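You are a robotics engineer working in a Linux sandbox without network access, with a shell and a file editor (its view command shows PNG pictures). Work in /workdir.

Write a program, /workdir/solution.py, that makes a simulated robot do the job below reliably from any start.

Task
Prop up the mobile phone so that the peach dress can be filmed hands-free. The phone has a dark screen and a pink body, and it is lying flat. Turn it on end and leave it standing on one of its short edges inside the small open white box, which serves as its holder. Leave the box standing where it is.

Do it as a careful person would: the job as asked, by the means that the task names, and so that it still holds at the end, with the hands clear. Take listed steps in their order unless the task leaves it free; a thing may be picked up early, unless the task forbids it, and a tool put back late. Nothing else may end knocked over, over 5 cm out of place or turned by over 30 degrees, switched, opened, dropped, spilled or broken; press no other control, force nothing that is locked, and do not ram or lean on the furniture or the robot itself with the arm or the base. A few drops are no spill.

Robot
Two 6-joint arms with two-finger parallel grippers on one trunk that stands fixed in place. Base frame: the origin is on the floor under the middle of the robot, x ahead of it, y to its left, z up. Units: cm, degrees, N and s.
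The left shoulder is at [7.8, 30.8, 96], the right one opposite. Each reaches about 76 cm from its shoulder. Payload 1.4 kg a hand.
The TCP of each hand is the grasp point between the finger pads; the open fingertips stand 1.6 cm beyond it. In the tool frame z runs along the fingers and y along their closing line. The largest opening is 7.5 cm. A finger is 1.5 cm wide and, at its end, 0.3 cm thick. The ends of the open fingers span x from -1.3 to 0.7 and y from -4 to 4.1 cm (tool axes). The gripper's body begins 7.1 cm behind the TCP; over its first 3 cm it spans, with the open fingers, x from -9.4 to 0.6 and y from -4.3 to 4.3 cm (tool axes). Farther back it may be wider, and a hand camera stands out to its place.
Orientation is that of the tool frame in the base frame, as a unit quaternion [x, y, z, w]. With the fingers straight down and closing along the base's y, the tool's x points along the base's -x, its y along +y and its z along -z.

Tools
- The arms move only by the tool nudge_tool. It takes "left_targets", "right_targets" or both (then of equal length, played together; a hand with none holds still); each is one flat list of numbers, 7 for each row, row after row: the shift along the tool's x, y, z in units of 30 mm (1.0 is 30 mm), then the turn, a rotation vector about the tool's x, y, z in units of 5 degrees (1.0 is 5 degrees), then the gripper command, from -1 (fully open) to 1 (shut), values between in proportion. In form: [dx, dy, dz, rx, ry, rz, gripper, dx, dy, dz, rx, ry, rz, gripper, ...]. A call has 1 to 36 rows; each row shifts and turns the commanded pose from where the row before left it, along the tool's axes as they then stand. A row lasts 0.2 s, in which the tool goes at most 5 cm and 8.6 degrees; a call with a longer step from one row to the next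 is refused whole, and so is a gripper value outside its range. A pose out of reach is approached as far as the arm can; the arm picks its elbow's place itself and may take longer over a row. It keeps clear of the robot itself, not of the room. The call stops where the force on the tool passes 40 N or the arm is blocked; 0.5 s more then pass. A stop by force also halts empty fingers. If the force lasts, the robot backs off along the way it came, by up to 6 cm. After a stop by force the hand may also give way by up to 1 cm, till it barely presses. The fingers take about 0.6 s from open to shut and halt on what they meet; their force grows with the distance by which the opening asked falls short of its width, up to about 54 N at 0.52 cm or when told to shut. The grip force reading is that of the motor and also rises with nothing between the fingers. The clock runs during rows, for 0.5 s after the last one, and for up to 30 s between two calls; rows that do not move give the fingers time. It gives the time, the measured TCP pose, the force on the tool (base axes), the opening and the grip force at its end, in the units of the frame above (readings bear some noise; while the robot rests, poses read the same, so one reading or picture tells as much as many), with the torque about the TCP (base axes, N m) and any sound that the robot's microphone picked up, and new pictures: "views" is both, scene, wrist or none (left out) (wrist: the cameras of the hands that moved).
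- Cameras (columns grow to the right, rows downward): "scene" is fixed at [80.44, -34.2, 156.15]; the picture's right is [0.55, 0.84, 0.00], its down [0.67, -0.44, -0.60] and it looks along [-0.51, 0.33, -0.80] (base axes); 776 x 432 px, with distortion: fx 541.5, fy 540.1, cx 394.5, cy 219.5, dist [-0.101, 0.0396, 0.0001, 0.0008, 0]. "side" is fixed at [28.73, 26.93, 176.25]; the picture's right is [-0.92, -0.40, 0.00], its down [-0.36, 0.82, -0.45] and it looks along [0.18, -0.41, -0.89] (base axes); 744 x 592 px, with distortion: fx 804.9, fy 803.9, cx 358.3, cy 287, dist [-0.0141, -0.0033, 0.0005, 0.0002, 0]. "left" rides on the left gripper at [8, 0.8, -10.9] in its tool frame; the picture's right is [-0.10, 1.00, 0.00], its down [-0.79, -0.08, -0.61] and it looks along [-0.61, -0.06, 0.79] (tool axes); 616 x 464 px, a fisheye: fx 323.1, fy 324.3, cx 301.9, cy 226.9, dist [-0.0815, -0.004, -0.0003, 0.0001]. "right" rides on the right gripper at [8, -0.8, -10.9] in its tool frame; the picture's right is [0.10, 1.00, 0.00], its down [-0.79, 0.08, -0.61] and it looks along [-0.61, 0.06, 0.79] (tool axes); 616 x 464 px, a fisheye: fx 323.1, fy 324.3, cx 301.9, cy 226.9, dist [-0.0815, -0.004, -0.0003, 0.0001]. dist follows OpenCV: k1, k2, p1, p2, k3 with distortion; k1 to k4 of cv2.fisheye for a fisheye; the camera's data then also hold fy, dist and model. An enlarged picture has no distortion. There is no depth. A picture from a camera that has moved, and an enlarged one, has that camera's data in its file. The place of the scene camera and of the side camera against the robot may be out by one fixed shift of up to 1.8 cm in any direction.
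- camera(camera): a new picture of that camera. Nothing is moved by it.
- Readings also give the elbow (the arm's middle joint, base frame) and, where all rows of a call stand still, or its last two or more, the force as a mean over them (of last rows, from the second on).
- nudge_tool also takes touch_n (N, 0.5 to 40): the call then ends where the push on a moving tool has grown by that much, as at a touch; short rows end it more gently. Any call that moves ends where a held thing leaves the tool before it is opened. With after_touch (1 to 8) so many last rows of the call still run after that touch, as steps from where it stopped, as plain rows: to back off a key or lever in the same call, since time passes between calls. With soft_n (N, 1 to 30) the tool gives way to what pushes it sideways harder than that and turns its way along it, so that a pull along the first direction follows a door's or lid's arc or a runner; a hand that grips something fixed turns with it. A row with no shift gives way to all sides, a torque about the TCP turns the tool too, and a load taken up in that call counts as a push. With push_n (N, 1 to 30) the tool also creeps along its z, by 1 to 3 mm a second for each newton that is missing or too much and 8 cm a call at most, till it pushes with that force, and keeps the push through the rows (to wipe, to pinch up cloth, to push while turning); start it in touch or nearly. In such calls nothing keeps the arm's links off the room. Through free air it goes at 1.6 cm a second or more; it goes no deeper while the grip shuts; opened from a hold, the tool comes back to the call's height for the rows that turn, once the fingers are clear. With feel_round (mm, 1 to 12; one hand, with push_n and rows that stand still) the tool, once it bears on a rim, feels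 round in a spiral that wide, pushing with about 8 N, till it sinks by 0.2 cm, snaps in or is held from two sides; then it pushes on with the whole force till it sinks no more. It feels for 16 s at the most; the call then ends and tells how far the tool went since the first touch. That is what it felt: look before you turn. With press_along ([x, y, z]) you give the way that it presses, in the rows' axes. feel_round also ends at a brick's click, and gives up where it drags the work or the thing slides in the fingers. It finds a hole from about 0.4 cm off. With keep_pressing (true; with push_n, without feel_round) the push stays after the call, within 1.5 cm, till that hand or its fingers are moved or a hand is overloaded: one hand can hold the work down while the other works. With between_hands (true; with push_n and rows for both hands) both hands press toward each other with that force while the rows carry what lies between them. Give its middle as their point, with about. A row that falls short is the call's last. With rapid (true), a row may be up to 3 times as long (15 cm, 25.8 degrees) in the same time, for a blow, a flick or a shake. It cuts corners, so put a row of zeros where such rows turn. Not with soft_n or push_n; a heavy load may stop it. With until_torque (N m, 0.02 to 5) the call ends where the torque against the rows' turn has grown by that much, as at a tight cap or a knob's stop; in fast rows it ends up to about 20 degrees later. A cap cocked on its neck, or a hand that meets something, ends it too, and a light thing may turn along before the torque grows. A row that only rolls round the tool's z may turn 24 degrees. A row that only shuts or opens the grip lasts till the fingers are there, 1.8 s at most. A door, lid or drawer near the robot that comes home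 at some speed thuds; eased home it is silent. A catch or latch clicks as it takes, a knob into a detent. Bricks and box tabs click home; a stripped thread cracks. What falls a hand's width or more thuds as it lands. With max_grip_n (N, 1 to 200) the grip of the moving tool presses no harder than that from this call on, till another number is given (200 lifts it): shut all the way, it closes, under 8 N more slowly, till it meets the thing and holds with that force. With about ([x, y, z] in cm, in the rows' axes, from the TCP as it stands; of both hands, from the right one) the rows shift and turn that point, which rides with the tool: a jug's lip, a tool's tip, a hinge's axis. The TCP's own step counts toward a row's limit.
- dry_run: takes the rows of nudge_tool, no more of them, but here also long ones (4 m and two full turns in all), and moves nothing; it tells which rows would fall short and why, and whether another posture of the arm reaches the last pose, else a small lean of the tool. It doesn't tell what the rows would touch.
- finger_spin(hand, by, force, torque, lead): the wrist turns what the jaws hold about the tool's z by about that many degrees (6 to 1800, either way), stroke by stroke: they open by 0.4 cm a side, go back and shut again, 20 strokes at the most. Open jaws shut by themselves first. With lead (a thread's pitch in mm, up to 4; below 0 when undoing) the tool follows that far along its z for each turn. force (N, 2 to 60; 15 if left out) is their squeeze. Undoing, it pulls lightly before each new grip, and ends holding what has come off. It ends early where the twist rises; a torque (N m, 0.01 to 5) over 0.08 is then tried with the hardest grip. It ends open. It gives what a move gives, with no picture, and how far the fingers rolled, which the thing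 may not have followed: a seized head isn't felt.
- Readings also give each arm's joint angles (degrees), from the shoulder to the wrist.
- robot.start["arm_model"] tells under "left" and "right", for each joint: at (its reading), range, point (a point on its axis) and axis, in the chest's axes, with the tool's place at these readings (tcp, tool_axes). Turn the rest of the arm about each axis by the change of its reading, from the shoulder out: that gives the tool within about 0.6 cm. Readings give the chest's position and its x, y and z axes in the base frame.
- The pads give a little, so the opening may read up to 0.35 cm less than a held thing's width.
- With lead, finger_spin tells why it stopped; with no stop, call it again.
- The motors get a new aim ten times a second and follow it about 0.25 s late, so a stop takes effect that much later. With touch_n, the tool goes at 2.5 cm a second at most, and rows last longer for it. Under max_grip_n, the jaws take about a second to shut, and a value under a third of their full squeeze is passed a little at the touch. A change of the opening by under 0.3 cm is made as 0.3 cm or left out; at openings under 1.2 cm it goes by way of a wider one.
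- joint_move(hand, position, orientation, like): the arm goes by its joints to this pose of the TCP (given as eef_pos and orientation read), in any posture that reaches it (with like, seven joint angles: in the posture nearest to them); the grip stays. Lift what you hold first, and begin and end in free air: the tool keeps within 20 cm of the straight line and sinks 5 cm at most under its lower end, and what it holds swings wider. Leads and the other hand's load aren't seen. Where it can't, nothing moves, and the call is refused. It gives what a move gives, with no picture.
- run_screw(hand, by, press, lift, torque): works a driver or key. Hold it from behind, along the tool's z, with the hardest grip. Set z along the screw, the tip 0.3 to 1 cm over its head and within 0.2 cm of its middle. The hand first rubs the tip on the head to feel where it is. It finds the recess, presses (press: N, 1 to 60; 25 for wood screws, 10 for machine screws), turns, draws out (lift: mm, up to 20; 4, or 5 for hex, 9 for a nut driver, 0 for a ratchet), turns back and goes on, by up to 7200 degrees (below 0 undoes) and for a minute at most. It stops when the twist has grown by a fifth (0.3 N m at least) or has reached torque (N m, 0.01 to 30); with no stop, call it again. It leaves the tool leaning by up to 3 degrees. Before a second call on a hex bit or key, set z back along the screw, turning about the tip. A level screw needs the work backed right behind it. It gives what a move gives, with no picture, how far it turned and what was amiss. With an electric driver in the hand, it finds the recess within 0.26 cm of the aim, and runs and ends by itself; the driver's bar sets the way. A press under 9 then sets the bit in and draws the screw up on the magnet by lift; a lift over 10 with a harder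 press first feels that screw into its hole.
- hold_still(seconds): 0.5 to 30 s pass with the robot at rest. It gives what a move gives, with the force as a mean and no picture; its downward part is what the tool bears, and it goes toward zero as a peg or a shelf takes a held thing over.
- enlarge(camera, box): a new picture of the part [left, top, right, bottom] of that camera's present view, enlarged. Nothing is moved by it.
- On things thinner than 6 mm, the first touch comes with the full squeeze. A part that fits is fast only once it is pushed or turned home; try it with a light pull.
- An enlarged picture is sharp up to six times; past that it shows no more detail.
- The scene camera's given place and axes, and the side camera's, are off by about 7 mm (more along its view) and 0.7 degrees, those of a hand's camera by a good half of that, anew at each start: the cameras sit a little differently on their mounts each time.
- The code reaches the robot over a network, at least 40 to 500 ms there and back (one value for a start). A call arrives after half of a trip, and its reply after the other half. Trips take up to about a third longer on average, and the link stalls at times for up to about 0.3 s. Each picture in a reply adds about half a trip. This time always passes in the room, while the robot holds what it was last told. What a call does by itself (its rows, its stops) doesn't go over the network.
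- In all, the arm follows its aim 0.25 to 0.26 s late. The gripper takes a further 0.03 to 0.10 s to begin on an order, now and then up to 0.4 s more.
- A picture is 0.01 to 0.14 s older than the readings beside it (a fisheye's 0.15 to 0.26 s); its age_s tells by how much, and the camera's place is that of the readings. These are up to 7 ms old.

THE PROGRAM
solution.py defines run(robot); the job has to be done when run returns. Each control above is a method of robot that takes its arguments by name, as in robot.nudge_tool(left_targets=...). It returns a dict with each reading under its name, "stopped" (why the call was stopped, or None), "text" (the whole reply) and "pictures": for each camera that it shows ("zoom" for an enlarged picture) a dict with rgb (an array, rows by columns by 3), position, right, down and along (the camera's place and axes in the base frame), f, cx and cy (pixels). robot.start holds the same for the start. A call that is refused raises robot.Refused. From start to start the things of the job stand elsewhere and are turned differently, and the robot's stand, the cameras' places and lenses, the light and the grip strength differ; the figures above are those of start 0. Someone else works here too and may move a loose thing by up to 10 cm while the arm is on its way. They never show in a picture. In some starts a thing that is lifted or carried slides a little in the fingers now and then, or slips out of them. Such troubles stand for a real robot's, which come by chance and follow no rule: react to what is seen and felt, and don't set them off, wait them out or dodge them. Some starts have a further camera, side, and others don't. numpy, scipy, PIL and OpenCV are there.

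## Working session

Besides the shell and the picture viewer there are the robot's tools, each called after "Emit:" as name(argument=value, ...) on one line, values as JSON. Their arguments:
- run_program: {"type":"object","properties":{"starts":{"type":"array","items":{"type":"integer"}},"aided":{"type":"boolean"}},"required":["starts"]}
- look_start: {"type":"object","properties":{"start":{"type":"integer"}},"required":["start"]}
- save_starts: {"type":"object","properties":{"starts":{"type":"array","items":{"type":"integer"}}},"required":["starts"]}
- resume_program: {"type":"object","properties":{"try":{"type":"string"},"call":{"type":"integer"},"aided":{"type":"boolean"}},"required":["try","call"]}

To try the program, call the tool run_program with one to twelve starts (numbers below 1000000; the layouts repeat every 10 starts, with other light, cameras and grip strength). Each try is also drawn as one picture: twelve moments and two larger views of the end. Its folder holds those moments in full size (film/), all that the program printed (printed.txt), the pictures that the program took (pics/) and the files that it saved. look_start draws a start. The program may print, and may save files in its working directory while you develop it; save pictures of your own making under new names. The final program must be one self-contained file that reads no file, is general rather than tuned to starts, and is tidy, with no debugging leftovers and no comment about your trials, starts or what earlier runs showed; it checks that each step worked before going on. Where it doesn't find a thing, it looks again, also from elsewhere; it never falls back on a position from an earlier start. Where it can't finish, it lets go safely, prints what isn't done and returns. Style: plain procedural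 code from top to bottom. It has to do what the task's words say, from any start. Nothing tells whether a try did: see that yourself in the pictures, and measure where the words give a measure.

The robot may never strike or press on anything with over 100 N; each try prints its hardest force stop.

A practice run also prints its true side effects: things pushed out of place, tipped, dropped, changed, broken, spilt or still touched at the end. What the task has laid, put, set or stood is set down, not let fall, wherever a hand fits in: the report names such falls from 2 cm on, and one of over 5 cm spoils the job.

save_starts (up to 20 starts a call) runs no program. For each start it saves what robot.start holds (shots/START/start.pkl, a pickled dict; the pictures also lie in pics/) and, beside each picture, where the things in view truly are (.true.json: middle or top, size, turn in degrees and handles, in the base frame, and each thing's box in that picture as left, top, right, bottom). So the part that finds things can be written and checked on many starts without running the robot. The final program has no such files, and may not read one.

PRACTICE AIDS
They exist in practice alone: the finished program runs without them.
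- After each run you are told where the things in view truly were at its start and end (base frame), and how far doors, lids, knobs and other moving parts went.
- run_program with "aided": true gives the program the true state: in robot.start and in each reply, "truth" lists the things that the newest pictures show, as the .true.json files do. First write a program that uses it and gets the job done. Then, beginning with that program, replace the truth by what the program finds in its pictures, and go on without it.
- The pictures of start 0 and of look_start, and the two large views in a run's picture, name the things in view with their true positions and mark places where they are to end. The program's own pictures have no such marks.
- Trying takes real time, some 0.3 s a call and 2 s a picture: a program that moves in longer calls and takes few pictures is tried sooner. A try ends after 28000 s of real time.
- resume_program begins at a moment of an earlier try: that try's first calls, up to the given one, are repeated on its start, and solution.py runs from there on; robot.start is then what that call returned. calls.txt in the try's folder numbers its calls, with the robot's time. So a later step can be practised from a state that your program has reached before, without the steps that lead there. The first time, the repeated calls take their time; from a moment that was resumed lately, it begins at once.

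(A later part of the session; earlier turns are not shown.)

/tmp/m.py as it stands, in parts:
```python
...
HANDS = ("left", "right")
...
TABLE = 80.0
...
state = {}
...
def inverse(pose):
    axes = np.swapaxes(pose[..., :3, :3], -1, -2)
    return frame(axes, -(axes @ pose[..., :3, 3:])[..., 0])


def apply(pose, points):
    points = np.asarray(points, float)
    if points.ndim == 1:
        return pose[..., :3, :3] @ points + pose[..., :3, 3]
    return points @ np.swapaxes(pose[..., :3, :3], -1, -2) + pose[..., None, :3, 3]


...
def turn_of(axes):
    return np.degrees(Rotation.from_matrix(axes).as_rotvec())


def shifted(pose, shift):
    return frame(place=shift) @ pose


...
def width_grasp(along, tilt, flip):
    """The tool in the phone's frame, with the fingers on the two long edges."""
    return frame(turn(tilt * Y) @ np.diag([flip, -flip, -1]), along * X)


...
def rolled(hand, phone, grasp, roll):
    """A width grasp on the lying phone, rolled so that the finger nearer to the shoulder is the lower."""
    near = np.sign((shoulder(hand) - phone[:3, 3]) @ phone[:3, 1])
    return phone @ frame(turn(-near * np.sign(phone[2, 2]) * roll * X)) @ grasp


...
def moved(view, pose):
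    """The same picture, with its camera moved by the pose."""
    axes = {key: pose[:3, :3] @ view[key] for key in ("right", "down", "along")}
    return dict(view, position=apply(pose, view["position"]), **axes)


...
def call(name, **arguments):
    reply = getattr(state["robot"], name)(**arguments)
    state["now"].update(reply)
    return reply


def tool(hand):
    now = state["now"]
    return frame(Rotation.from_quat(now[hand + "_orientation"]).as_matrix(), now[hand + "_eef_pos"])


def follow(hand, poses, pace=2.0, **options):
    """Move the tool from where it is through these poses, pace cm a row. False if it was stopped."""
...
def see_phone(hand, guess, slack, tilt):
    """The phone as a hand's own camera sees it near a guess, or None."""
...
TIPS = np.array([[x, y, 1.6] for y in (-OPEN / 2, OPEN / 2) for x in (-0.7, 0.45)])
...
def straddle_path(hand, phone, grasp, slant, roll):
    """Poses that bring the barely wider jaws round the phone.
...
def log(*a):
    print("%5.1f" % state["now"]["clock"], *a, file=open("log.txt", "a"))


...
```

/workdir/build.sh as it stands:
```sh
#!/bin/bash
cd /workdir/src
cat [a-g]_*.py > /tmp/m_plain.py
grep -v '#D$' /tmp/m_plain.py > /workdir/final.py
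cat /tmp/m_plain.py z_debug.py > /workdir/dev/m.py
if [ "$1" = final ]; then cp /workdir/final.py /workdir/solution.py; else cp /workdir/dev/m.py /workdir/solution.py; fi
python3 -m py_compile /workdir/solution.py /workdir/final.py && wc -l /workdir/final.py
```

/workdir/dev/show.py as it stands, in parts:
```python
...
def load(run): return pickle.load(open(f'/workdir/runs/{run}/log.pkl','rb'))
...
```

```bash
cd /workdir && cat src/f_look.py src/g_task.py src/z_debug.py; cat dev/show.py
```

```text
# ---------------------------------------------------------------- looking

def lens(camera):
    """The camera's data as it stands now."""
    view = state["lenses"][camera]
    return moved(view, tool(camera) @ state["mounts"][camera]) if camera in HANDS else view


def picture(camera, pose=None, half=None):
    """A new picture: the whole view, or the part of it round a block. None if that is out of view."""
    if pose is None:
        view = state["robot"].camera(camera=camera)
        log_picture(camera, view, camera)  #D
        view = view["pictures"][camera]
    else:
        whole = lens(camera)
        pixels = project(whole, apply(pose, np.array(list(itertools.product((-1, 1), repeat=3))) * half))
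        low, high = np.maximum(pixels.min(0), 0), np.minimum(pixels.max(0), whole["rgb"].shape[1::-1])
        if (high - low).min() < 20:
            return None
        trim = np.maximum(high - low - 400, 0) / 2
        low, high = low + trim, high - trim
        view = state["robot"].enlarge(camera=camera, box=np.r_[low, high].astype(int).tolist())
        log_picture(camera, view, "zoom")  #D
        view = view["pictures"]["zoom"]
    if camera in HANDS:
        view = moved(view, tool(camera) @ state["mounts"][camera] @ inverse(tool(camera)))
    return view


def check_mount(hand):
    """Measure where the hand's camera really sits, from how it sees the open fingers."""
    view = moved(picture(hand, shifted(tool(hand), -0.5 * tool(hand)[:3, 2]), [2.2, 5.5, 2.2]), inverse(tool(hand)))
    fingers, quality = fit([view], finger_edges, frame(), [0.6, 0.6, 0.6, 0.4, 0.4, 0.4])
    log("mount", hand, "%.2f" % quality, fingers[:3, 3], turn_of(fingers[:3, :3]))  #D
    if quality > 0.55:
        state["mounts"][hand] = inverse(fingers) @ state["mounts"][hand]
    return quality > 0.55


def table_tint(view):
    points = np.array(list(itertools.product(range(48, 64, 2), range(-30, 31, 3), [TABLE])))
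    points = points[in_picture(view, project(view, points))]
    return tint(view, frame(), points) if len(points) else np.zeros(3)


def search(view, model, half, heights, suits):
    """The best fit in a whole picture of a level thing whose top has the right colour, and its quality."""
    table, best = table_tint(view), (None, 0)
    rim = np.vstack(top_rim(half - [0.17, 0.17, 0]))[:, :3]
    for height in heights:
        for x, y, yaw in rectangles(view, height + half[2], half - 0.25, 4):
            pose, quality = fit([view], model, frame(turn(yaw * Z), [x, y, height]), [0.8, 0.8, 1, 0.7, 0.7, 3])
            if quality > best[1] and suits(*(tint(view, pose, rim) - table)):
                best = (pose, quality)
    return best


def is_white(red, green, blue):
    return green > 0.05 and blue - red > 0.15


def is_pink(red, green, blue):
    return red + blue > 0.03 and red > -0.15


def level(pose, height):
    return frame(turn(heading(pose[:3, 0]) * Z), [*pose[:2, 3], height])


def find_box(views):
    """The box as each camera sees it, for the cameras that do."""
    found = {}
    for camera, view in views.items():
        pose, quality = search(view, box_edges, BOX, [TABLE + BOX[2]], is_white)
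        if quality > 0.35:
            pose, quality = fit([picture(camera, pose, BOX + 1.5)], box_edges, pose, [0.7, 0.7, 0.7, 1, 1, 2])
            log("box", camera, "%.2f" % quality, pose[:3, 3], turn_of(pose[:3, :3]))  #D
            if quality > 0.5:
                found[camera] = pose
    return found


def find_phone(views):
    """The lying phone, with its x toward the camera end; None if no camera shows it."""
    found = []
    for camera, view in views.items():
        pose, quality = search(view, phone_edges, PHONE, [TABLE + REST + 0.45, TABLE + 0.45], is_pink)
        if quality > 0.35:
            close = picture(camera, pose, PHONE + 1.5)
            pose, quality = fit([close], phone_edges, pose, [0.7, 0.7, 0.7, 2, 2, 2])
            ring = [key_contrast(close, pose, end) for end in (-1, 1)]
            log("phone", camera, "%.2f" % quality, pose[:3, 3], turn_of(pose[:3, :3]), np.array(ring))  #D
            if quality > 0.4 and max(ring) > 0.15:
                found.append((quality, pose @ frame(turn(180 * np.argmax(ring) * Z))))
    return max(found, key=lambda item: item[0])[1] if found else None


def see_phone(hand, guess, slack, tilt):
    """The phone as a hand's own camera sees it near a guess, or None."""
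    view = picture(hand, guess, PHONE + 1.5 * slack)
    if view is None:
        return None
    pose, quality = fit([view], phone_edges, guess, [slack] * 3 + [tilt] * 3)
    note_fit(guess=guess, pose=pose, view=view)  #D
    log("see", hand, "%.2f" % quality, pose[:3, 3] - guess[:3, 3], turn_of(pose[:3, :3] @ guess[:3, :3].T))  #D
    return pose if quality > 0.35 else None


def behind_wall(eye, points):
    """Which points inside the box its walls hide from the eye, in the box's frame."""
    at_rim = points + (eye - points) * ((BOX[2] - points[:, 2]) / (eye[2] - points[:, 2]))[:, None]
    return (points[:, 2] < BOX[2]) & (np.abs(at_rim[:, :2]) > BOX[:2] - WALL).any(1)


def see_at_box(boxes, guess, slack, tilt):
    """The phone in the box's frame, from all cameras that show the box where they last saw it; or None."""
    views, top = [], apply(guess, PHONE[0] * X)[2]
    for camera, box in boxes.items():
        view = picture(camera, box @ frame(place=(top - BOX[2]) / 2 * Z), [BOX[0] + slack, BOX[1] + slack, (top + BOX[2]) / 2 + slack])
        if view is not None:
            box, quality = fit([view], box_edges, box, [0.3, 0.3, 0.3, 0.4, 0.4, 1])
            note_fit(pose=box, box=True, prior=boxes[camera])  #D
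            log("  reg", camera, "%.2f" % quality, box[:3, 3] - boxes[camera][:3, 3])  #D
            if quality > 0.35:
                views.append(dict(moved(view, inverse(box)), hides=behind_wall))
                views[-1]["entry"], views[-1]["box"] = _LOG[-1], box  #D
    if not views:
        return None
    phone, quality = fit(views, phone_edges, guess, [slack] * 3 + [tilt] * 3)
    log_rel(views, guess, phone, quality, slack, tilt)  #D
    return phone if quality > 0.3 else None


# ---------------------------------------------------------------- the steps

TIPS = np.array([[x, y, 1.6] for y in (-OPEN / 2, OPEN / 2) for x in (-0.7, 0.45)])


def tip_heights(phone, pose):
    """How high the two fingertips stand over the lying phone's upper face, the lower first."""
    heights = apply(inverse(phone) @ pose, TIPS)[:, 2] * np.sign(phone[2, 2]) - 0.45
    return np.sort(heights.reshape(2, 2).min(1))


def straddle_path(hand, phone, grasp, slant, roll):
    """Poses that bring the barely wider jaws round the phone.

    The near finger goes down beside it and closes up to its edge, which leads the far finger past the other."""
    up = phone[:3, 2] * np.sign(phone[2, 2])
    outward = phone[:3, 1] * np.sign((phone[:3, 3] - shoulder(hand)) @ phone[:3, 1])
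    depth = 1.9 if phone[2, 3] > TABLE + REST / 2 + 0.45 else 0.8
    poses = []
    for lean, finger, height, aside in ((slant, 0, 0.9, -0.6), (slant, 0, -0.7, -0.45), (slant, 0, -0.7, 0.25),
                                        (max(slant - 5, roll), 1, -0.3, 0.3), (roll, 0, -depth - roll / 15, 0.1)):
        pose = rolled(hand, phone, grasp, lean)
        off = (apply(pose, TIPS).mean(0) - phone[:3, 3]) @ outward
        poses.append(shifted(pose, (aside - off) * outward + (height - tip_heights(phone, pose)[finger]) * up))
    return poses


def pick(hand, phone, grasp, box):
    """Take the lying phone by its width and lift it."""
    set_jaws(hand, OPEN)
    travel(hand, over(rolled(hand, phone, grasp, best_rolls(hand, phone, grasp, box)[1])), box)
    check_mount(hand)
    phone = see_phone(hand, phone, 2.0, 4)
    if phone is None:
        return False
    merit, slant, roll = best_rolls(hand, phone, grasp, box)
    log("rolls %.1f" % merit, slant, roll)  #D
    for attempt in range(12):
        if phone is None:
            return False
        path = straddle_path(hand, phone, grasp, slant, roll)
        miss = phone[:3, :3].T @ (path[0] - tool(hand))[:3, 3]
        twist = turn_of(path[0][:3, :3] @ tool(hand)[:3, :3].T)
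        log(" aim", miss, twist, joints(hand, tool(hand))[1].round(1))  #D
        if (np.abs(miss) > [0.7, 0.25, 0.4]).any() or np.abs(twist).max() > 1.5:
            aim = shifted(path[0], 0.5 * (attempt == 0) * Z)
            follow(hand, [shifted(aim, 1.3 * (path[0] - path[1])[:3, 3]), aim], pace=0.8 if attempt else 1.5)
            phone = see_phone(hand, phone, 0.7, 2)
            continue
        follow(hand, path[1:], pace=0.5)
        phone = see_phone(hand, phone, 0.7, 2)
        log(" down", phone is not None and tip_heights(phone, tool(hand)), phone is not None and (inverse(phone) @ tool(hand))[:3, 3], state["now"][hand + "_wrist_force"])  #D
        if phone is not None and tip_heights(phone, tool(hand))[1] < -0.3:
            home = straddle_path(hand, phone, grasp, slant, roll)[-1]
            if tip_heights(phone, tool(hand))[1] > tip_heights(phone, home)[1] + 0.4:
                follow(hand, [home], pace=0.4)
                phone = see_phone(hand, phone, 0.7, 2)
                log(" deeper", phone is not None and tip_heights(phone, tool(hand)))  #D
        if phone is not None and tip_heights(phone, tool(hand))[1] < -0.45:
            width = set_jaws(hand, 0)
            log(" shut", width)  #D
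            if width > 6.5:
                state["grasps"][hand] = inverse(phone) @ tool(hand)
                follow(hand, [shifted(tool(hand), 2 * Z), over(tool(hand))], pace=1.0)
                return True
            set_jaws(hand, OPEN)
        follow(hand, [shifted(tool(hand), 3 * Z)], pace=1.0)
        phone = None if phone is None else see_phone(hand, phone, 0.7, 2)
    return False


def holding(hand):
    """Whether the jaws still stand open by what they gripped."""
    log(" holding", hand, state["now"][hand + "_opening"], state["now"][hand + "_gripper_force"])  #D
    if state["now"][hand + "_opening"] < 0.4:
        state["grasps"][hand] = None
    return state["grasps"][hand] is not None


def held(hand):
    """The phone in a width grasp as the hand's own camera sees it, or None."""
    phone = see_phone(hand, tool(hand) @ inverse(state["grasps"][hand]), 0.7, 5) if holding(hand) else None
    if phone is not None:
        state["grasps"][hand] = inverse(phone) @ tool(hand)
    return phone


def hand_over(giver, box):
    """Pass the phone to the other hand, which takes it by its faces at the camera end."""
    taker = OTHER[giver]
    if held(giver) is None:
        return False
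    grasp = state["grasps"][giver]
    meeting = best_meeting(giver, grasp, tool(giver), box, meeting_places())[1]
    merit, meeting, hold = best_meeting(giver, grasp, tool(giver), box, meeting_places(meeting))
    log("meeting %.1f" % merit, meeting[:3, 3], heading(-hold[:3, 2]).round(), hold[2, 1])  #D
    travel(giver, meeting @ grasp, box)
    phone = held(giver)
    if phone is None:
        return False
    travel(taker, peeking(phone, hold), box)
    check_mount(taker)
    phone = see_phone(taker, phone, 2, 5)
    if phone is None:
        return False
    state["jaws"][taker] = 1 - 2 * AJAR / OPEN
    follow(taker, [backed(phone @ hold, 10), backed(phone @ hold, 6)], pace=1.5)
    see_phone(taker, phone, 0.6, 2)
    follow(taker, [phone @ hold], pace=1.0)
    see_phone(taker, phone, 0.6, 2)
    before = tool(taker)
    width = set_jaws(taker, 0)
    log("taken", width, (inverse(before) @ tool(taker))[:3, 3], state["now"][taker + "_wrist_force"])  #D
    held(giver)
    if not 0.5 < width < 1.5:
        return False
    state["grasps"][taker], state["grasps"][giver] = hold, None
    set_jaws(giver, OPEN)
    follow(giver, [backed(shifted(tool(giver), 3 * phone[:3, 2]), 1), backed(shifted(tool(giver), 6 * phone[:3, 2]), 5)], pace=1.0)
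    return holding(taker)


def put(hand, box, boxes):
    """Lower the held phone into the box, steering by how the cameras see it against the box, and let go."""
    idle, grasp = OTHER[hand], state["grasps"][hand]
    merit, way = best_put(hand, grasp, box)
    log("put %.1f" % merit, way)  #D
    poses = [box @ standing(way, height) @ grasp for height in (0, 13)]
    travel(idle, best_watch(idle, box[:3, 3] + 7 * Z, box[:3, 0], box, poses + [tool(hand)]), box)
    view = picture(idle, box, BOX + 5)
    pose, quality = fit([view], box_edges, box, [2, 2, 2, 3, 3, 4])
    note_fit(pose=pose, box=True, prior=box)  #D
    log("watch %.2f" % quality, tool(idle)[:3, 3], pose[:3, 3] - box[:3, 3])  #D
    if quality > 0.45:
        boxes[idle] = pose
    boxes = {camera: pose @ frame(turn(180 * (pose[:3, 0] @ box[:3, 0] < 0) * Z)) for camera, pose in boxes.items()}
    travel(hand, poses[1], box)
    phone, slack, tilt = inverse(box) @ tool(hand) @ inverse(grasp), 1.8, 5
    for attempt in range(14):
        if not holding(hand):
            return False
        phone = see_at_box(boxes, phone, slack, tilt)
        if phone is None:
            return False
        foot = apply(phone, -PHONE[0] * X)
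        height = foot[2] + BOX[2] - WALL
        goal = standing(way, height)
        miss = apply(goal, -PHONE[0] * X) - foot
        twist = np.linalg.norm(turn_of(goal[:3, :3] @ phone[:3, :3].T))
        log("  height %.1f" % height, "miss", miss, "%.1f" % twist, state["now"][hand + "_wrist_force"])  #D
        if height < 0.3:
            break
        if height > INSIDE - 0.5:
            aligned = abs(miss[0]) < 0.7 and abs(miss[1]) < 0.3 and twist < 3 and height < INSIDE + 2
            heights = [INSIDE + 0.5, INSIDE - 2.5] if aligned else [INSIDE + 2.5, INSIDE + 1.2]
        else:
            heights = [max(height - 4, -0.3)]
        start = tool(hand)
        place = shifted(box, apply(start, inverse(grasp)[:3, 3]) - apply(box, phone[:3, 3]))
        in_hand = inverse(place @ phone) @ start
        follow(hand, [place @ standing(way, h) @ in_hand for h in heights], pace=0.7)
        phone, slack, tilt = inverse(place) @ tool(hand) @ inverse(in_hand), 0.6, 2
    else:
        return False
    state["grasps"][hand] = None
    set_jaws(hand, 2.5)
    set_jaws(hand, AJAR + 1)
    follow(hand, [backed(shifted(tool(hand), 2 * Z), 3), backed(shifted(tool(hand), 5 * Z), 7)], pace=1.0)
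    see_at_box(boxes, phone, 0.7, 8)
    return True


def run(robot):
    start = robot.start
    state.update(robot=robot, now=dict(start), jaws={hand: -1 for hand in HANDS}, grasps={hand: None for hand in HANDS},
                 mounts={hand: frame() for hand in HANDS}, lenses=dict(start["pictures"]), dress=np.array([80, 25, TABLE]))
    for hand in HANDS:
        state["lenses"][hand] = moved(start["pictures"][hand], inverse(tool(hand)))
    views = {camera: view for camera, view in start["pictures"].items() if camera not in HANDS}
    boxes, phone = find_box(views), find_phone(views)
    box = level(list(boxes.values())[0], TABLE + BOX[2])
    phone = level(phone, TABLE + REST + 0.45)
    state["holds"] = rank_holds(box)
    merit, hand, grasp = best_pick(phone, box)
    log("plan", "%.1f" % merit, hand, grasp[:3, 3], grasp[:3, 0])  #D
    park(OTHER[hand], box)
    if not pick(hand, phone, grasp, box):
        return print("pick")
    boxes = find_box({camera: picture(camera) for camera in views})
    box = level(list(boxes.values())[0], TABLE + BOX[2])
    state["holds"] = rank_holds(box)
    if not hand_over(hand, box):
        return print("hand over")
    if not put(OTHER[hand], box, boxes):
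        return print("put")


import pickle as _pickle, traceback as _tb
np.set_printoptions(precision=2, suppress=True, linewidth=200)
_LOG = []
_TRUE = {}


def log(*a):
    print("%5.1f" % state["now"]["clock"], *a, file=open("log.txt", "a"))


def log_rel(views, guess, phone, quality, slack, tilt):
    for v in views:
        v["entry"]["fits"].append(dict(pose=v["box"] @ phone, rel=phone, guess=guess, group=views[0]["entry"]["n"], slack=slack, tilt=tilt))
    t = {x["name"]: x for e in _LOG[-3:] for x in e["truth"] or [] if "centre" in x and len(x.get("size", [])) == 3}
    extra = ""
    if "phone" in t and "small gift box" in t:
        b = t["small gift box"]
        extra = "true %s tilt %s" % (np.abs(apply(inverse(frame(turn(b["yaw"] * Z), b["centre"])), t["phone"]["centre"])) * [np.sign(phone[0, 3]), np.sign(phone[1, 3]), 1], t["phone"].get("tilt"))
    log(" rel %.2f" % quality, "centre", phone[:3, 3], extra, "foot", apply(phone, -PHONE[0] * X), "up", phone[:3, 0], "moved", phone[:3, 3] - guess[:3, 3], turn_of(phone[:3, :3] @ guess[:3, :3].T))


def log_picture(camera, reply, key):
    _LOG.append(dict(cam=camera, pic=reply["pictures"][key], tools={h: tool(h) for h in HANDS}, mounts=dict(state["mounts"]),
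                     grasps=dict(state["grasps"]), truth=reply.get("truth"), clock=state["now"]["clock"], n=len(_LOG)))
    for t in reply.get("truth") or []:
        if "centre" in t and len(t.get("size", [])) == 3 and t["name"] in ("phone", "small gift box", "glasses case"):
            v = (t["centre"], t.get("yaw"), t.get("tilt"))
            if t["name"] not in _TRUE or np.abs(np.subtract(_TRUE[t["name"]][0], v[0])).max() > 0.35:
                log("      TRUE", t["name"], *v)
                _TRUE[t["name"]] = v


def note_fit(view=None, **k):
    _LOG[-1].setdefault("fits", []).append(k)


_run = run


def run(robot):
    _LOG.clear(); _TRUE.clear()
    try:
        _run(robot)
    except Exception:
        print(_tb.format_exc()[-900:])
    _pickle.dump(_LOG, open("log.pkl", "wb"))
import sys,pickle
from m import *
from PIL import Image
def draw(view,model,pose,img,col):
    E=model(apply(inverse(pose),view['position']))
    P=apply(pose,E[:,:3])
    for u in project(view,P):
        cv2.circle(img,tuple(int(round(v)) for v in np.clip(u,-1e4,1e4)),2,col,-1)
def corrected(e):
    c=e['cam'];v=e['pic']
    return moved(v,e['tools'][c]@e['mounts'][c]@inverse(e['tools'][c])) if c in HANDS else v
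def load(run): return pickle.load(open(f'/workdir/runs/{run}/log.pkl','rb'))
def montage(ims,cols,w,out='/workdir/v.png'):
    ims=[Image.fromarray(i) for i in ims]
    ims=[i.resize((w,int(i.height*w/i.width)),Image.LANCZOS) for i in ims]
    rows=[ims[i:i+cols] for i in range(0,len(ims),cols)]
    W=Image.new('RGB',(w*cols,sum(max(i.height for i in r) for r in rows)));y=0
    for r in rows:
        for k,i in enumerate(r): W.paste(i,(k*w,y))
        y+=max(i.height for i in r)
    W.save(out)
if __name__=='__main__':
    ims=[]
    for a in sys.argv[3:]:
        run,idx=a.split(':');L=load(run)
        for i in idx.split(','):
            e=L[int(i)];v=corrected(e);img=v['rgb'].copy()
            for f in e.get('fits',[]):
                pv=moved(v,f['shift']) if 'shift' in f else v
                draw(pv,box_edges if f.get('box') else phone_edges,f['pose'],img,(255,0,0) if f.get('box') else (0,255,0))
            cv2.putText(img,'%s %d %s %.0fs'%(run[-8:],e['n'],e['cam'],e['clock']),(5,22),0,.8,(255,255,0),2)
            ims.append(img)
    montage(ims,int(sys.argv[1]),int(sys.argv[2]))
```

```bash
cd /workdir && ls runs | tail -20; ls runs/010_start11; cat runs/010_start11/log.txt | cut -c1-220; cat runs/010_start11/printed.txt | cut -c1-300
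```

```text
004_start1
004_start6
005_start0
006_start0
006_start2
006_start4
007_start0
007_start2
007_start4
007_start7
008_start7
009_start7
010_start0
010_start11
010_start13
010_start15
010_start16
010_start18
010_start2
010_start7
calls.txt
film
film.png
log.pkl
log.txt
pics
printed.txt
solution.py
  0.0       TRUE phone [49.0, 1.0, 84.6] -90.0 0
  0.0       TRUE small gift box [40.9, -21.1, 84.8] 166.0 0
  0.0       TRUE glasses case [49.0, 1.0, 81.0] -90.0 0
  0.0 box scene 0.71 [ 39.25 -22.3   83.42] [  0.53   0.01 164.97]
  0.0 box side 0.76 [ 41.15 -21.66  84.96] [ -0.37   0.41 166.16]
  0.0 phone scene 0.84 [47.65 -0.12 83.25] [ 0.26  0.47 89.43] [0.91 0.03]
  0.0 phone side 0.69 [49.12  0.6  84.99] [ 0.55 -0.95 90.35] [0.52 0.02]
  0.0 plan 3.3 left [-0.5  0.   0. ] [ 0.79  0.   -0.62]
  0.0 travel right 3.2 0 0 12
  9.6 travel left 0.0 0 0 26
 15.4 mount left 0.84 [-0.17  0.36 -0.09] [-0.14 -0.02  0.08]
 15.4 see left 0.75 [1.48 0.13 1.07] [-1.54 -3.45 -1.59]
 15.4 rolls 4.0 10 0
 15.4  aim [-8.73 -1.03 -3.21] [-1.7  -3.7  -2.02] 47.6
 18.5 see left 0.74 [ 0.05 -0.18 -0.08] [-0.34  0.17  0.08]
 18.5  aim [ 0.33  0.42 -1.13] [0.35 1.17 0.44] 46.9
 20.8 see left 0.73 [-0.02  0.13 -0.02] [-0.02  0.05  0.08]
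 20.8  aim [ 0.14  0.05 -0.22] [-0.1   0.13  0.09] 48.5
 24.1       TRUE phone [50.5, 0.7, 85.0] -91.0 12
 24.1       TRUE glasses case [49.3, 1.0, 81.6] -90.0 12
 24.1 see left 0.49 [0.94 0.02 0.01] [ 0.3   1.06 -0.99]
 24.1  down [-0.9 -0.3] [-0.95 -0.08  1.36] [-5.7, 3.0, 3.0]
 26.1       TRUE phone [51.1, 0.7, 85.2] -91.0 18
 26.1       TRUE glasses case [49.5, 1.0, 82.0] -90.0 18
 26.1 see left 0.45 [0.31 0.21 0.08] [-0.06  2.09 -0.25]
 26.1  deeper [-1.14 -0.67]
 28.2  shut 0.99
 31.3       TRUE phone [51.8, 0.3, 83.6] -91.0 90
 31.3       TRUE glasses case [40.3, 0.4, 81.0] -89.0 0
 31.3 see left 0.20 [ 0.19 -0.46  0.07] [-0.02 -1.15 -0.87]
pick
```

```bash
cd /workdir && for s in 0 2; do echo == $s; grep -v '  reg ' runs/010_start$s/log.txt | cut -c1-230 | sed -n '/put /,$p' | head -40; done
```

```text
== 0
 52.1 put 2.8 (-12, -9)
 52.1 travel left -0.6 0 12 30
 58.6 watch 0.62 [ 25.9    6.46 110.69] [-0.93 -2.04  1.51]
 58.6 travel right -0.2 6 0 23
 64.0  holding right 1.06 54.5
 64.0       TRUE phone [44.3, -24.6, 99.6] 15.0 83
 64.0  rel 0.55 centre [-0.55  1.05 14.6 ] true [-0.55  1.03 14.8 ] tilt 83 foot [0.31 1.31 7.26] up [-0.12 -0.03  0.99] moved [0.03 0.95 0.11] [4.76 1.33 1.21]
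 64.0   height 11.8 miss [-0.31 -1.31 -0.  ] 4.6 [3.6, -1.1, -0.5]
 66.3  holding right 1.06 53.8
 66.3       TRUE phone [43.6, -25.0, 98.6] -1.0 80
 66.3  rel 0.54 centre [-1.29  0.65 13.71] true [-1.27  0.67 13.8 ] tilt 80 foot [-0.1   0.61  6.41] up [-0.16  0.01  0.99] moved [-0.06  0.03  0.12] [-0.01 -0.32 -0.18]
 66.3   height 11.0 miss [ 0.1  -0.61  0.  ] 1.7 [0.2, 1.0, -1.6]
 68.7  holding right 1.06 55.0
 68.7       TRUE phone [43.8, -25.5, 98.8] -12.0 80
 68.7  rel 0.54 centre [-1.12  0.1  13.92] true [-1.09  0.16 14.  ] tilt 80 foot [ 0.08 -0.18  6.63] up [-0.16  0.04  0.99] moved [-0.02 -0.03 -0.01] [-0.02  0.04 -0.09]
 68.7   height 11.2 miss [-0.08  0.18  0.  ] 0.7 [-1.8, 1.2, -1.5]
 71.7  holding right 1.06 53.9
 71.7       TRUE phone [43.9, -25.6, 94.8] -12.0 80
 71.7  rel 0.54 centre [-0.96  0.06 10.11] true [-1.    0.05 10.  ] tilt 80 foot [ 0.31 -0.24  2.83] up [-0.17  0.04  0.98] moved [ 0.03 -0.14  0.18] [-0.11 -0.54 -0.55]
 71.7   height 7.4 miss [-0.24  0.24  0.  ] 1.4 [0.8, -0.3, 1.1]
 74.5  holding right 1.06 54.5
 74.5       TRUE phone [44.1, -25.5, 90.8] -11.0 81
 74.5  rel 0.54 centre [-0.83  0.19  6.24] true [-0.79  0.14  6.  ] tilt 81 foot [ 0.25 -0.06 -1.07] up [-0.15  0.03  0.99] moved [-0.01 -0.02  0.13] [0.01 0.59 0.34]
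 74.5   height 3.5 miss [-0.04  0.06  0.  ] 0.4 [0.6, -0.5, -0.6]
 77.2  holding right 1.06 54.2
 77.2       TRUE phone [44.3, -25.2, 87.8] -7.0 80
 77.2  rel 0.51 centre [-0.62  0.43  3.17] true [-0.58  0.43  3.  ] tilt 80 foot [ 0.55  0.23 -4.13] up [-0.16  0.03  0.99] moved [ 0.03 -0.01  0.01] [-0.14  0.11  0.21]
 77.2   height 0.4 miss [-0.23 -0.23  0.  ] 0.7 [-0.3, -1.5, 2.4]
 79.2  holding right 1.06 54.6
 79.2  rel 0.51 centre [-0.54  0.43  3.16] true [-0.47  0.43  3.  ] tilt 80 foot [ 0.65  0.27 -4.14] up [-0.16  0.02  0.99] moved [-0.   -0.01  0.03] [-0.16  0.06  0.  ]
 79.2   height 0.4 miss [-0.32 -0.27  0.  ] 0.8 [1.0, -2.1, 6.1]
 81.1  holding right 1.06 54.1
 81.1  rel 0.51 centre [-0.49  0.5   3.17] true [-0.36  0.53  2.9 ] tilt 79 foot [ 0.76  0.3  -4.12] up [-0.17  0.03  0.99] moved [-0.02 -0.03  0.07] [-0.98  0.14 -0.43]
 81.1   height 0.4 miss [-0.43 -0.3   0.  ] 1.1 [2.2, -1.1, 7.6]
 83.0  holding right 1.06 53.7
 83.0  rel 0.52 centre [-0.48  0.55  3.15] true [-0.46  0.63  2.9 ] tilt 79 foot [ 0.83  0.34 -4.13] up [-0.18  0.03  0.98] moved [-0.05  0.09  0.05] [-0.57  0.15  0.19]
 83.0   height 0.4 miss [-0.5  -0.34  0.  ] 1.4 [-0.8, -0.3, 9.2]
 84.9  holding right 1.06 54.1
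 84.9  rel 0.51 centre [-0.46  0.54  3.15] true [-0.46  0.53  2.9 ] tilt 79 foot [ 0.88  0.35 -4.12] up [-0.18  0.03  0.98] moved [0.03 0.06 0.11] [-0.1  -0.06 -0.09]
 84.9   height 0.4 miss [-0.56 -0.35  0.  ] 1.7 [-3.9, 1.6, 8.6]
== 2
 51.8 put 3.5 (180, -4)
 51.8 travel left 1.6 0 0 19
 56.1 watch 0.68 [ 43.5    6.36 109.47] [ 1.94 -1.16  2.01]
 56.1 travel right -0.5 3 6 25
 61.8  holding right 1.04 56.7
 61.8       TRUE phone [42.2, -18.2, 98.6] -129.0 87
 61.8  rel 0.52 centre [ 0.73  2.64 13.81] true [ 0.65  2.62 13.8 ] tilt 87 foot [0.3  3.19 6.45] up [ 0.06 -0.07  1.  ] moved [ 0.08  1.69 -0.53] [ 2.38 -1.    0.5 ]
 61.8   height 11.0 miss [-0.3  -3.19 -0.  ] 4.5 [-3.5, -0.5, -3.3]
 64.5  holding right 1.04 56.0
 64.5       TRUE phone [44.9, -17.4, 98.9] -71.0 87
 64.5  rel 0.47 centre [ 0.78 -0.22 14.1 ] true [ 0.78 -0.19 14.1 ] tilt 87 foot [ 0.39 -0.26  6.71] up [0.05 0.   1.  ] moved [-0.02 -0.07 -0.06] [ 0.1  -0.22  0.14]
 64.5   height 11.3 miss [-0.39  0.26 -0.  ] 1.2 [-0.3, 1.2, 0.7]
 67.4  holding right 1.04 56.1
 67.4       TRUE phone [45.1, -18.0, 94.5] -78.0 86
 67.4  rel 0.48 centre [ 0.18 -0.26  9.69] true [ 0.15 -0.24  9.6 ] tilt 86 foot [-0.37 -0.24  2.31] up [ 0.07 -0.    1.  ] moved [-0.15 -0.06  0.01] [-0.08  0.14 -0.05]
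 67.4   height 6.9 miss [ 0.49  0.24 -0.  ] 0.7 [-0.9, -0.6, 0.8]
 70.2  holding right 1.04 55.9
 70.2       TRUE phone [45.0, -17.6, 90.4] -73.0 86
 70.2  rel 0.43 centre [ 0.66 -0.17  5.67] true [ 0.56 -0.24  5.6 ] tilt 86 foot [ 0.14 -0.14 -1.71] up [ 0.07 -0.    1.  ] moved [-0.06  0.02 -0.05] [ 0.51 -0.23  0.01]
 70.2   height 2.8 miss [0.17 0.14 0.  ] 0.2 [1.3, 0.0, 1.2]
 72.7  holding right 1.04 56.1
 72.7       TRUE phone [45.2, -17.2, 87.9] -63.0 86
 72.7  rel 0.39 centre [ 0.95 -0.4   3.19] true [ 0.92 -0.44  3.1 ] tilt 86 foot [ 0.46 -0.36 -4.19] up [ 0.07 -0.01  1.  ] moved [-0.03  0.08  0.13] [ 1.03 -0.29  0.34]
 72.7   height 0.4 miss [-0.04  0.36  0.  ] 0.5 [-0.7, -1.9, 3.5]
 74.7  holding right 1.04 56.3
 74.7  rel 0.41 centre [ 0.94 -0.44  3.17] true [ 0.92 -0.44  3.1 ] tilt 85 foot [ 0.35 -0.54 -4.2 ] up [0.08 0.01 1.  ] moved [ 0.01  0.07 -0.03] [0.53 0.67 0.04]
 74.7   height 0.3 miss [0.08 0.54 0.  ] 1.0 [1.5, 0.7, 4.0]
 76.6  holding right 1.04 56.3
 76.6  rel 0.42 centre [ 0.88 -0.47  3.17] true [ 0.92 -0.44  3.1 ] tilt 85 foot [ 0.24 -0.64 -4.2 ] up [0.09 0.02 1.  ] moved [0.05 0.05 0.02] [ 0.26  0.51 -0.05]
 76.6   height 0.3 miss [0.18 0.64 0.  ] 1.7 [-2.2, -0.5, 1.5]
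 78.5  holding right 1.04 55.9
 78.5  rel 0.41 centre [ 0.86 -0.47  3.16] true [ 0.9  -0.53  3.1 ] tilt 86 foot [ 0.22 -0.66 -4.21] up [0.09 0.03 1.  ] moved [-0.05 -0.01  0.03] [-0.15  0.15 -0.1 ]
 78.5   height 0.3 miss [0.2  0.66 0.  ] 1.8 [-0.6, 0.4, 5.2]
 80.2  holding right 1.04 56.1
 80.2  rel 0.41 centre [ 0.78 -0.47  3.18] true [ 0.8  -0.51  3.1 ] tilt 86 foot [ 0.33 -0.61 -4.21] up [0.06 0.02 1.  ] moved [-0.15 -0.    0.08] [ 0.51 -0.53  0.19]
 80.2   height 0.3 miss [0.09 0.61 0.  ] 1.2 [-0.9, 0.0, 5.5]
 82.1  holding right 1.04 56.5
 82.1  rel 0.44 centre [ 0.83 -0.42  3.18] true [ 0.7  -0.48  3.1 ] tilt 87 foot [ 0.46 -0.53 -4.21] up [0.05 0.01 1.  ] moved [-0.01  0.03  0.01] [ 0.29 -0.44 -0.14]
 82.1   height 0.3 miss [-0.03  0.53  0.  ] 1.4 [1.2, -1.2, 5.6]
 84.0  holding right 1.04 56.1
```

```bash
cd /workdir/dev && python3 - <<'E'
from show import *
L=load('010_start11')
for e in L: print(e['n'],e['cam'],round(e['clock'],1),e['tools']['left'][:3,3], turn_of(e['tools']['left'][:3,:3]@np.diag([-1,1,-1])))
E
cat ../runs/010_start11/calls.txt | cut -c1-200; python3 show.py 3 600 010_start11:6,7,8,9,10
```

```text
0 scene 0.0 [29.24 41.45 99.14] [0.57 0.34 0.11]
1 side 0.0 [29.24 41.45 99.14] [0.57 0.34 0.11]
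2 scene 0.0 [29.24 41.45 99.14] [0.57 0.34 0.11]
3 side 0.0 [29.24 41.45 99.14] [0.57 0.34 0.11]
4 left 15.4 [47.21  8.48 92.01] [-22.42 -37.16 -89.56]
5 left 15.4 [47.21  8.48 92.01] [-22.42 -37.16 -89.56]
6 left 18.5 [48.5  -0.83 90.18] [-21.5  -42.47 -92.47]
7 left 20.8 [48.17 -0.53 89.22] [-21.85 -41.33 -91.88]
8 left 24.1 [50.07 -0.94 86.92] [-28.02 -37.19 -89.82]
9 left 26.1 [50.68 -0.97 86.71] [-30.49 -34.41 -89.77]
10 left 31.3 [48.8   0.17 85.22] [-32.73 -26.36 -88.31]
1 0.7 s enlarge
2 1.6 s enlarge
3 3.1 s enlarge
4 4.5 s enlarge
5 8.4 s nudge_tool
6 9.6 s nudge_tool
7 15.4 s nudge_tool
8 15.6 s enlarge
9 16.0 s enlarge
10 18.5 s nudge_tool
11 18.9 s enlarge
12 20.8 s nudge_tool
13 21.0 s enlarge
14 24.1 s nudge_tool
15 24.4 s enlarge
16 26.1 s nudge_tool
17 26.3 s enlarge
18 28.2 s nudge_tool
19 29.8 s nudge_tool
20 31.3 s nudge_tool
21 31.6 s enlarge
```

View /workdir/v.png

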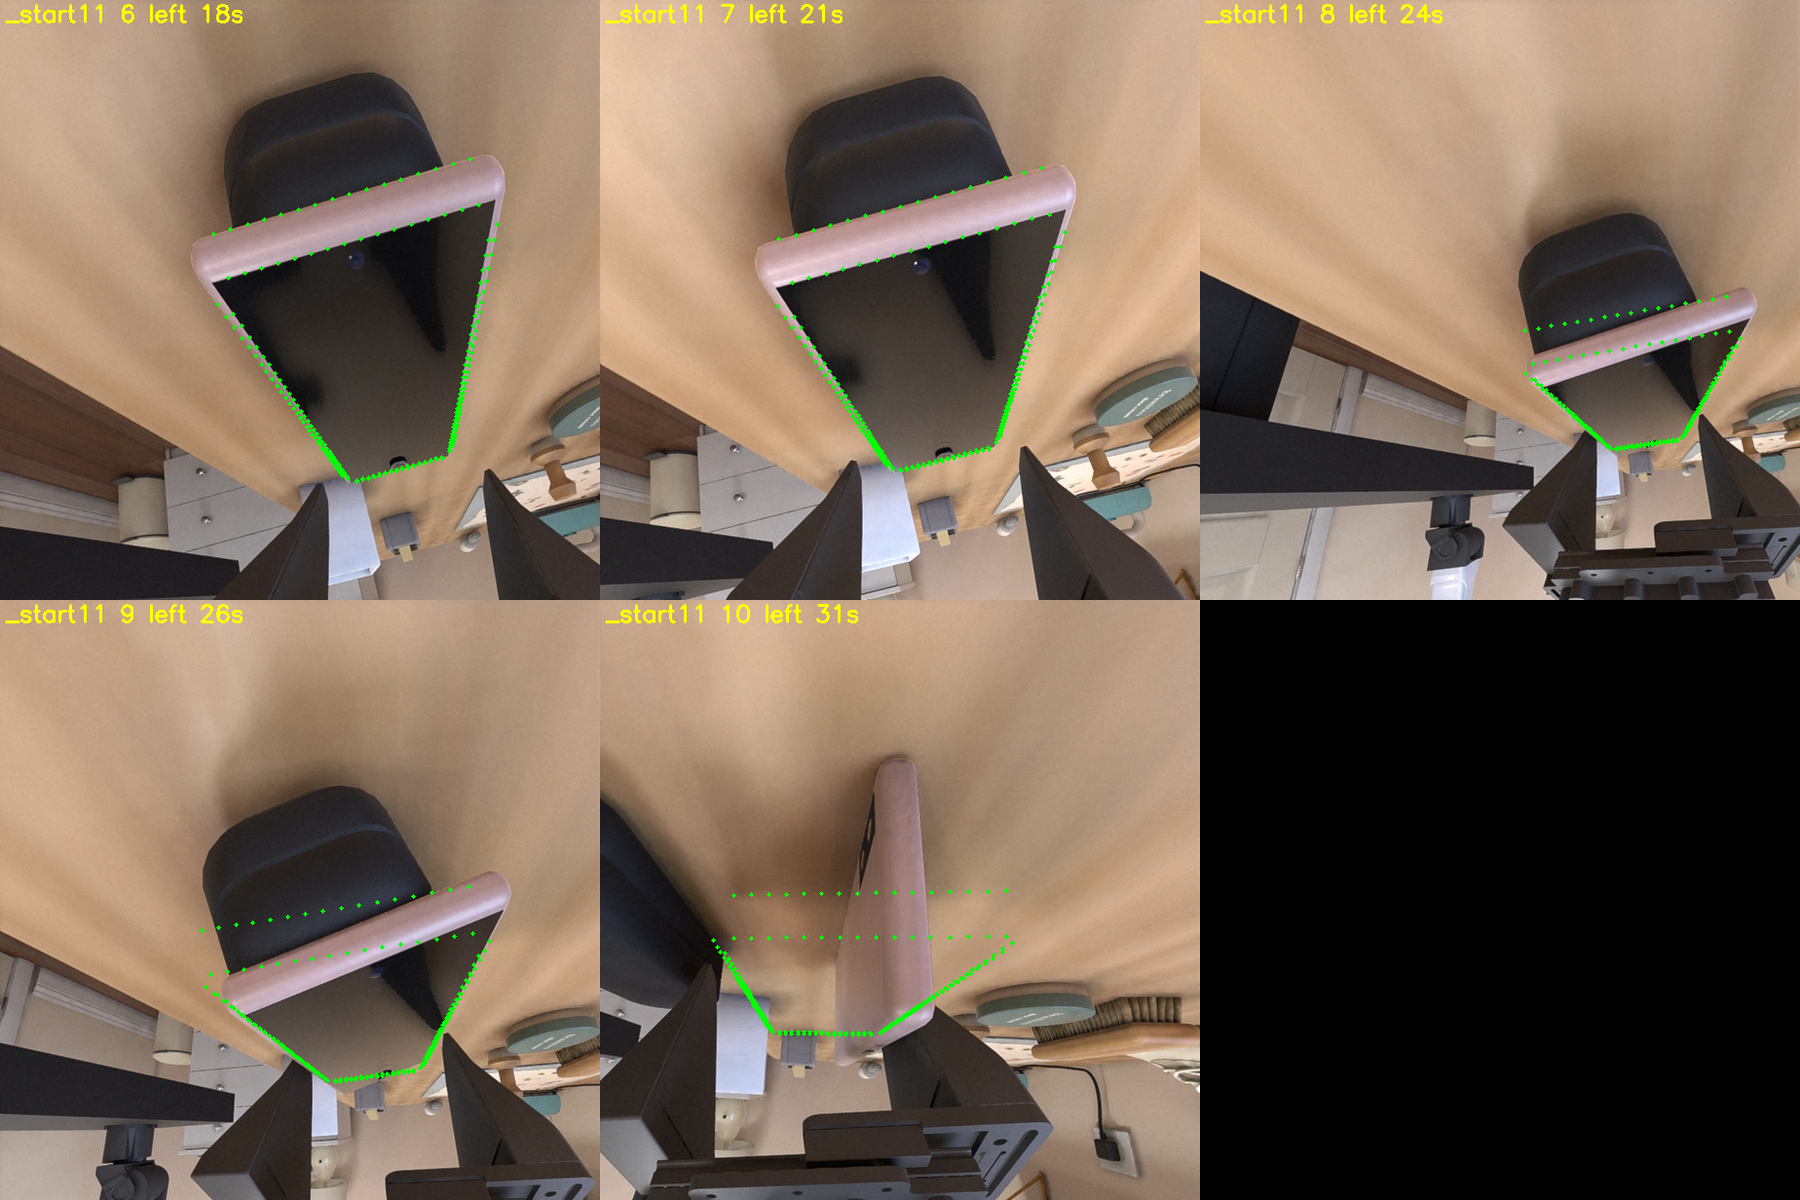

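```bash
cd /workdir/dev && for s in 0 2 7 13 15 16 18; do echo == $s; sed -n '/plan/,/shut/p' ../runs/010_start$s/log.txt | grep -v travel | cut -c1-150; python3 - <<E
from show import *
L=load('010_start$s')
last=None
for e in L[4:12]:
    t={x['name']:x for x in e['truth'] or [] if 'centre' in x}
    v=[(t[k]['centre'],t[k].get('yaw'),t[k].get('tilt')) for k in ('phone','glasses case') if k in t]
    if v!=last and e['clock']<32: print(round(e['clock'],1),v)
    last=v
E
done 2>&1 | grep -v ' see \| aim\|mount'
```

```text
== 0
  0.0 plan 3.1 left [-0.5  0.   0. ] [ 0.79  0.   -0.62]
 14.1 rolls 4.0 10 0
 21.8  down [-2.38 -2.23] [-0.78 -0.01 -0.3 ] [-13.3, 3.3, -0.1]
 23.4  shut 7.26
14.1 [([54.0, 6.0, 84.6], -90.0, 0), ([54.0, 6.0, 81.0], -90.0, 0)]
26.6 [([54.0, 15.1, 89.3], -90.0, 3), ([53.9, 6.0, 81.0], -90.0, 0)]
26.6 [([54.0, 15.1, 89.4], -90.0, 3), ([53.9, 6.0, 81.0], -90.0, 0)]
== 2
  0.0 plan 3.0 left [-0.5  0.   0. ] [ 0.87  0.   -0.5 ]
 14.4 rolls 4.0 10 0
 22.0  down [-2.   -1.99] [-0.8   0.12  0.07] [0.4, -0.7, 0.3]
 23.5  shut 7.25
14.4 [([54.0, 6.0, 84.6], -90.0, 0), ([54.0, 6.0, 81.0], -90.0, 0)]
26.9 [([53.3, 14.3, 90.6], -90.0, 4), ([53.8, 6.0, 81.0], -90.0, 0)]
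== 7
  0.0 plan 3.0 left [-0.5  0.   0. ] [ 0.87  0.   -0.5 ]
 14.0 rolls 4.0 10 0
 21.8  down [-1.87 -1.84] [-0.3  -0.03  0.2 ] [-6.7, 1.8, -0.2]
 23.3  shut 7.28
14.0 [([49.0, 6.0, 84.6], -90.0, 0), ([49.0, 6.0, 81.0], -90.0, 0)]
21.8 [([49.1, 6.0, 84.6], -90.0, 0), ([49.0, 6.0, 81.0], -90.0, 0)]
26.8 [([48.6, 14.2, 91.1], -89.0, 3), ([49.0, 6.0, 81.0], -90.0, 0)]
== 13
  0.0 plan 3.0 left [-0.5  0.   0. ] [ 0.87  0.   -0.5 ]
 17.2 rolls 4.0 10 0
 26.6  down [-1.79 -1.79] [-0.93  0.11  0.27] [-11.7, 3.1, -1.0]
 28.5  shut 7.24
17.2 [([54.0, 11.0, 84.6], -90.0, 0), ([54.0, 11.0, 81.0], -90.0, 0)]
== 15
  0.0 plan 3.0 left [-0.5  0.   0. ] [ 0.87  0.   -0.5 ]
 18.1 rolls 4.0 10 0
 30.8  down [-2.33 -2.29] [-0.65  0.1  -0.24] [-0.5, 0.3, 1.2]
 32.8  shut 7.26
18.1 [([54.0, 11.0, 84.6], -90.0, 0), ([54.0, 11.0, 81.0], -90.0, 0)]
30.8 [([53.9, 11.0, 84.6], -90.0, 0), ([54.0, 11.0, 81.0], -90.0, 0)]
== 16
  0.0 plan 3.2 left [-0.5  0.   0. ] [ 0.79  0.   -0.62]
 14.1 rolls 3.3 10 4
 22.2  down [-2.12 -1.45] [-0.46  0.06  0.2 ] [4.0, -1.7, 1.8]
 23.9  shut 7.29
14.1 [([54.0, 1.0, 84.6], -90.0, 0), ([54.0, 1.0, 81.0], -90.0, 0)]
27.4 [([53.7, 9.8, 89.6], -89.0, 2), ([54.0, 1.0, 81.0], -90.0, 0)]
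== 18
  0.0 plan 3.2 left [-0.5  0.   0. ] [ 0.87  0.   -0.5 ]
 15.6 rolls 4.0 10 0
 26.0  down [-1.79 -1.78] [-0.82 -0.03  0.28] [2.5, -1.6, -0.2]
 28.2  shut 7.26
15.6 [([54.0, 6.0, 84.6], -90.0, 0), ([54.0, 6.0, 81.0], -90.0, 0)]
26.0 [([54.1, 6.0, 84.6], -90.0, 0), ([54.0, 6.0, 81.0], -90.0, 0)]
31.9 [([53.6, 14.2, 90.7], -90.0, 3), ([54.0, 6.0, 81.0], -90.0, 0)]
```

```bash
cd /workdir && python3 - <<'E'
import json,glob
f=sorted(glob.glob('shots/0/pics/*side*.true.json'))[0]
for t in json.load(open(f)) if isinstance(json.load(open(f)),list) else json.load(open(f))['things']:
    print({k:v for k,v in t.items() if k!='box'})
E
```

```text
{'name': 'phone', 'centre': [54.0, 6.0, 84.6], 'size': [14.8, 7.3, 1.1], 'yaw': -90.0, 'tilt': 0, 'foot_top_z': [84.1, 85.1]}
{'name': 'small gift box', 'top': [44.9, -25.6, 80.3], 'size': [5.0, 8.0], 'yaw': -177.0}
{'name': 'small gift box', 'centre': [44.9, -25.6, 84.8], 'size': [6.2, 9.2, 9.7], 'yaw': -177.0, 'tilt': 0, 'foot_top_z': [80.0, 89.7]}
{'name': 'record key', 'centre': [54.0, 0.2, 85.2], 'handles': [[54.0, 0.2, 85.4]], 'moves': 'slides', 'axis': [0.0, 0.0, -1.0], 'now': -0.0, 'shut_open': [0.0, 0.2]}
{'name': 'tape dispenser', 'centre': [52.0, -41.0, 83.6], 'size': [15.0, 5.8, 7.2], 'yaw': -90.0, 'tilt': 0, 'foot_top_z': [80.0, 87.2]}
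{'name': 'glasses case lid', 'centre': [54.0, 6.0, 83.5], 'moves': 'turns', 'axis': [0.0, -1.0, 0.0], 'pivot': [50.9, 6.0, 82.1], 'now': -0.0, 'shut_open': [0.0, 105.0]}
{'name': 'glasses case', 'centre': [54.0, 6.0, 81.0], 'size': [15.0, 6.2, 2.1], 'yaw': -90.0, 'tilt': 0, 'foot_top_z': [80.0, 82.1]}
```

```bash
cd /workdir && cat > dev/exp_common.py <<'E'


def setup(robot, runname, idx, jaws=None):
    L = _pickle.load(open("/workdir/runs/%s/log.pkl" % runname, "rb"))
    e = L[idx]
    state.update(robot=robot, now=dict(robot.start), jaws=jaws or {h: -1 for h in HANDS}, grasps=dict(e["grasps"]), mounts=dict(e["mounts"]),
                 lenses={}, dress=np.array([80, 25, TABLE]))
    call("hold_still", seconds=0.5)
    for c in ("scene", "side", "left", "right"):
        try:
            v = robot.camera(camera=c)["pictures"][c]
        except robot.Refused:
            continue
        state["lenses"][c] = moved(v, inverse(tool(c))) if c in HANDS else v
    return L


def truth(cam="scene"):
    r = state["robot"].enlarge(camera=cam, box=[200, 100, 700, 400])
    t = {x["name"]: x for x in r["truth"] if "centre" in x}
    return [(k[:5], t[k]["centre"], t[k].get("yaw"), t[k].get("tilt")) for k in ("phone", "glasses case") if k in t]

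E
cat > mkexp.sh <<'E'
#!/bin/bash
cd /workdir; ./build.sh >/dev/null; cat dev/m.py dev/exp_common.py "$1" > solution.py; python3 -m py_compile solution.py
E
chmod +x mkexp.sh
cat > /tmp/e1.py <<'E'
def _run(robot):
    L = setup(robot, "010_start11", 7)
    hand = "left"
    phone = L[7]["fits"][0]["pose"]
    grasp = width_grasp(-0.5, 38, -1)
    if (rolled(hand, phone, grasp, 10)[:3, 0] @ tool(hand)[:3, 0]) < 0.9:
        grasp = width_grasp(-0.5, 38, 1)
    log("grasp", grasp[:3, 0])
    phone = see_phone(hand, phone, 0.7, 2)
    path = straddle_path(hand, phone, grasp, 10, 0)
    def report(tag):
        nonlocal phone
        phone = see_phone(hand, phone, 0.7, 5)
        tips = apply(inverse(phone) @ tool(hand), TIPS)
        log(tag, "tool", tool(hand)[:3, 3], "tips y", tips[:, 1], "z", tips[:, 2] - 0.45, state["now"][hand + "_wrist_force"], truth())
    report("start")
    follow(hand, [path[1]], pace=0.5)
    report("down")
    for k in range(8):
        follow(hand, [shifted(tool(hand), 0.25 * X)], pace=0.5)
        report("push")
E
./mkexp.sh /tmp/e1.py
```

```text
(no output)
```

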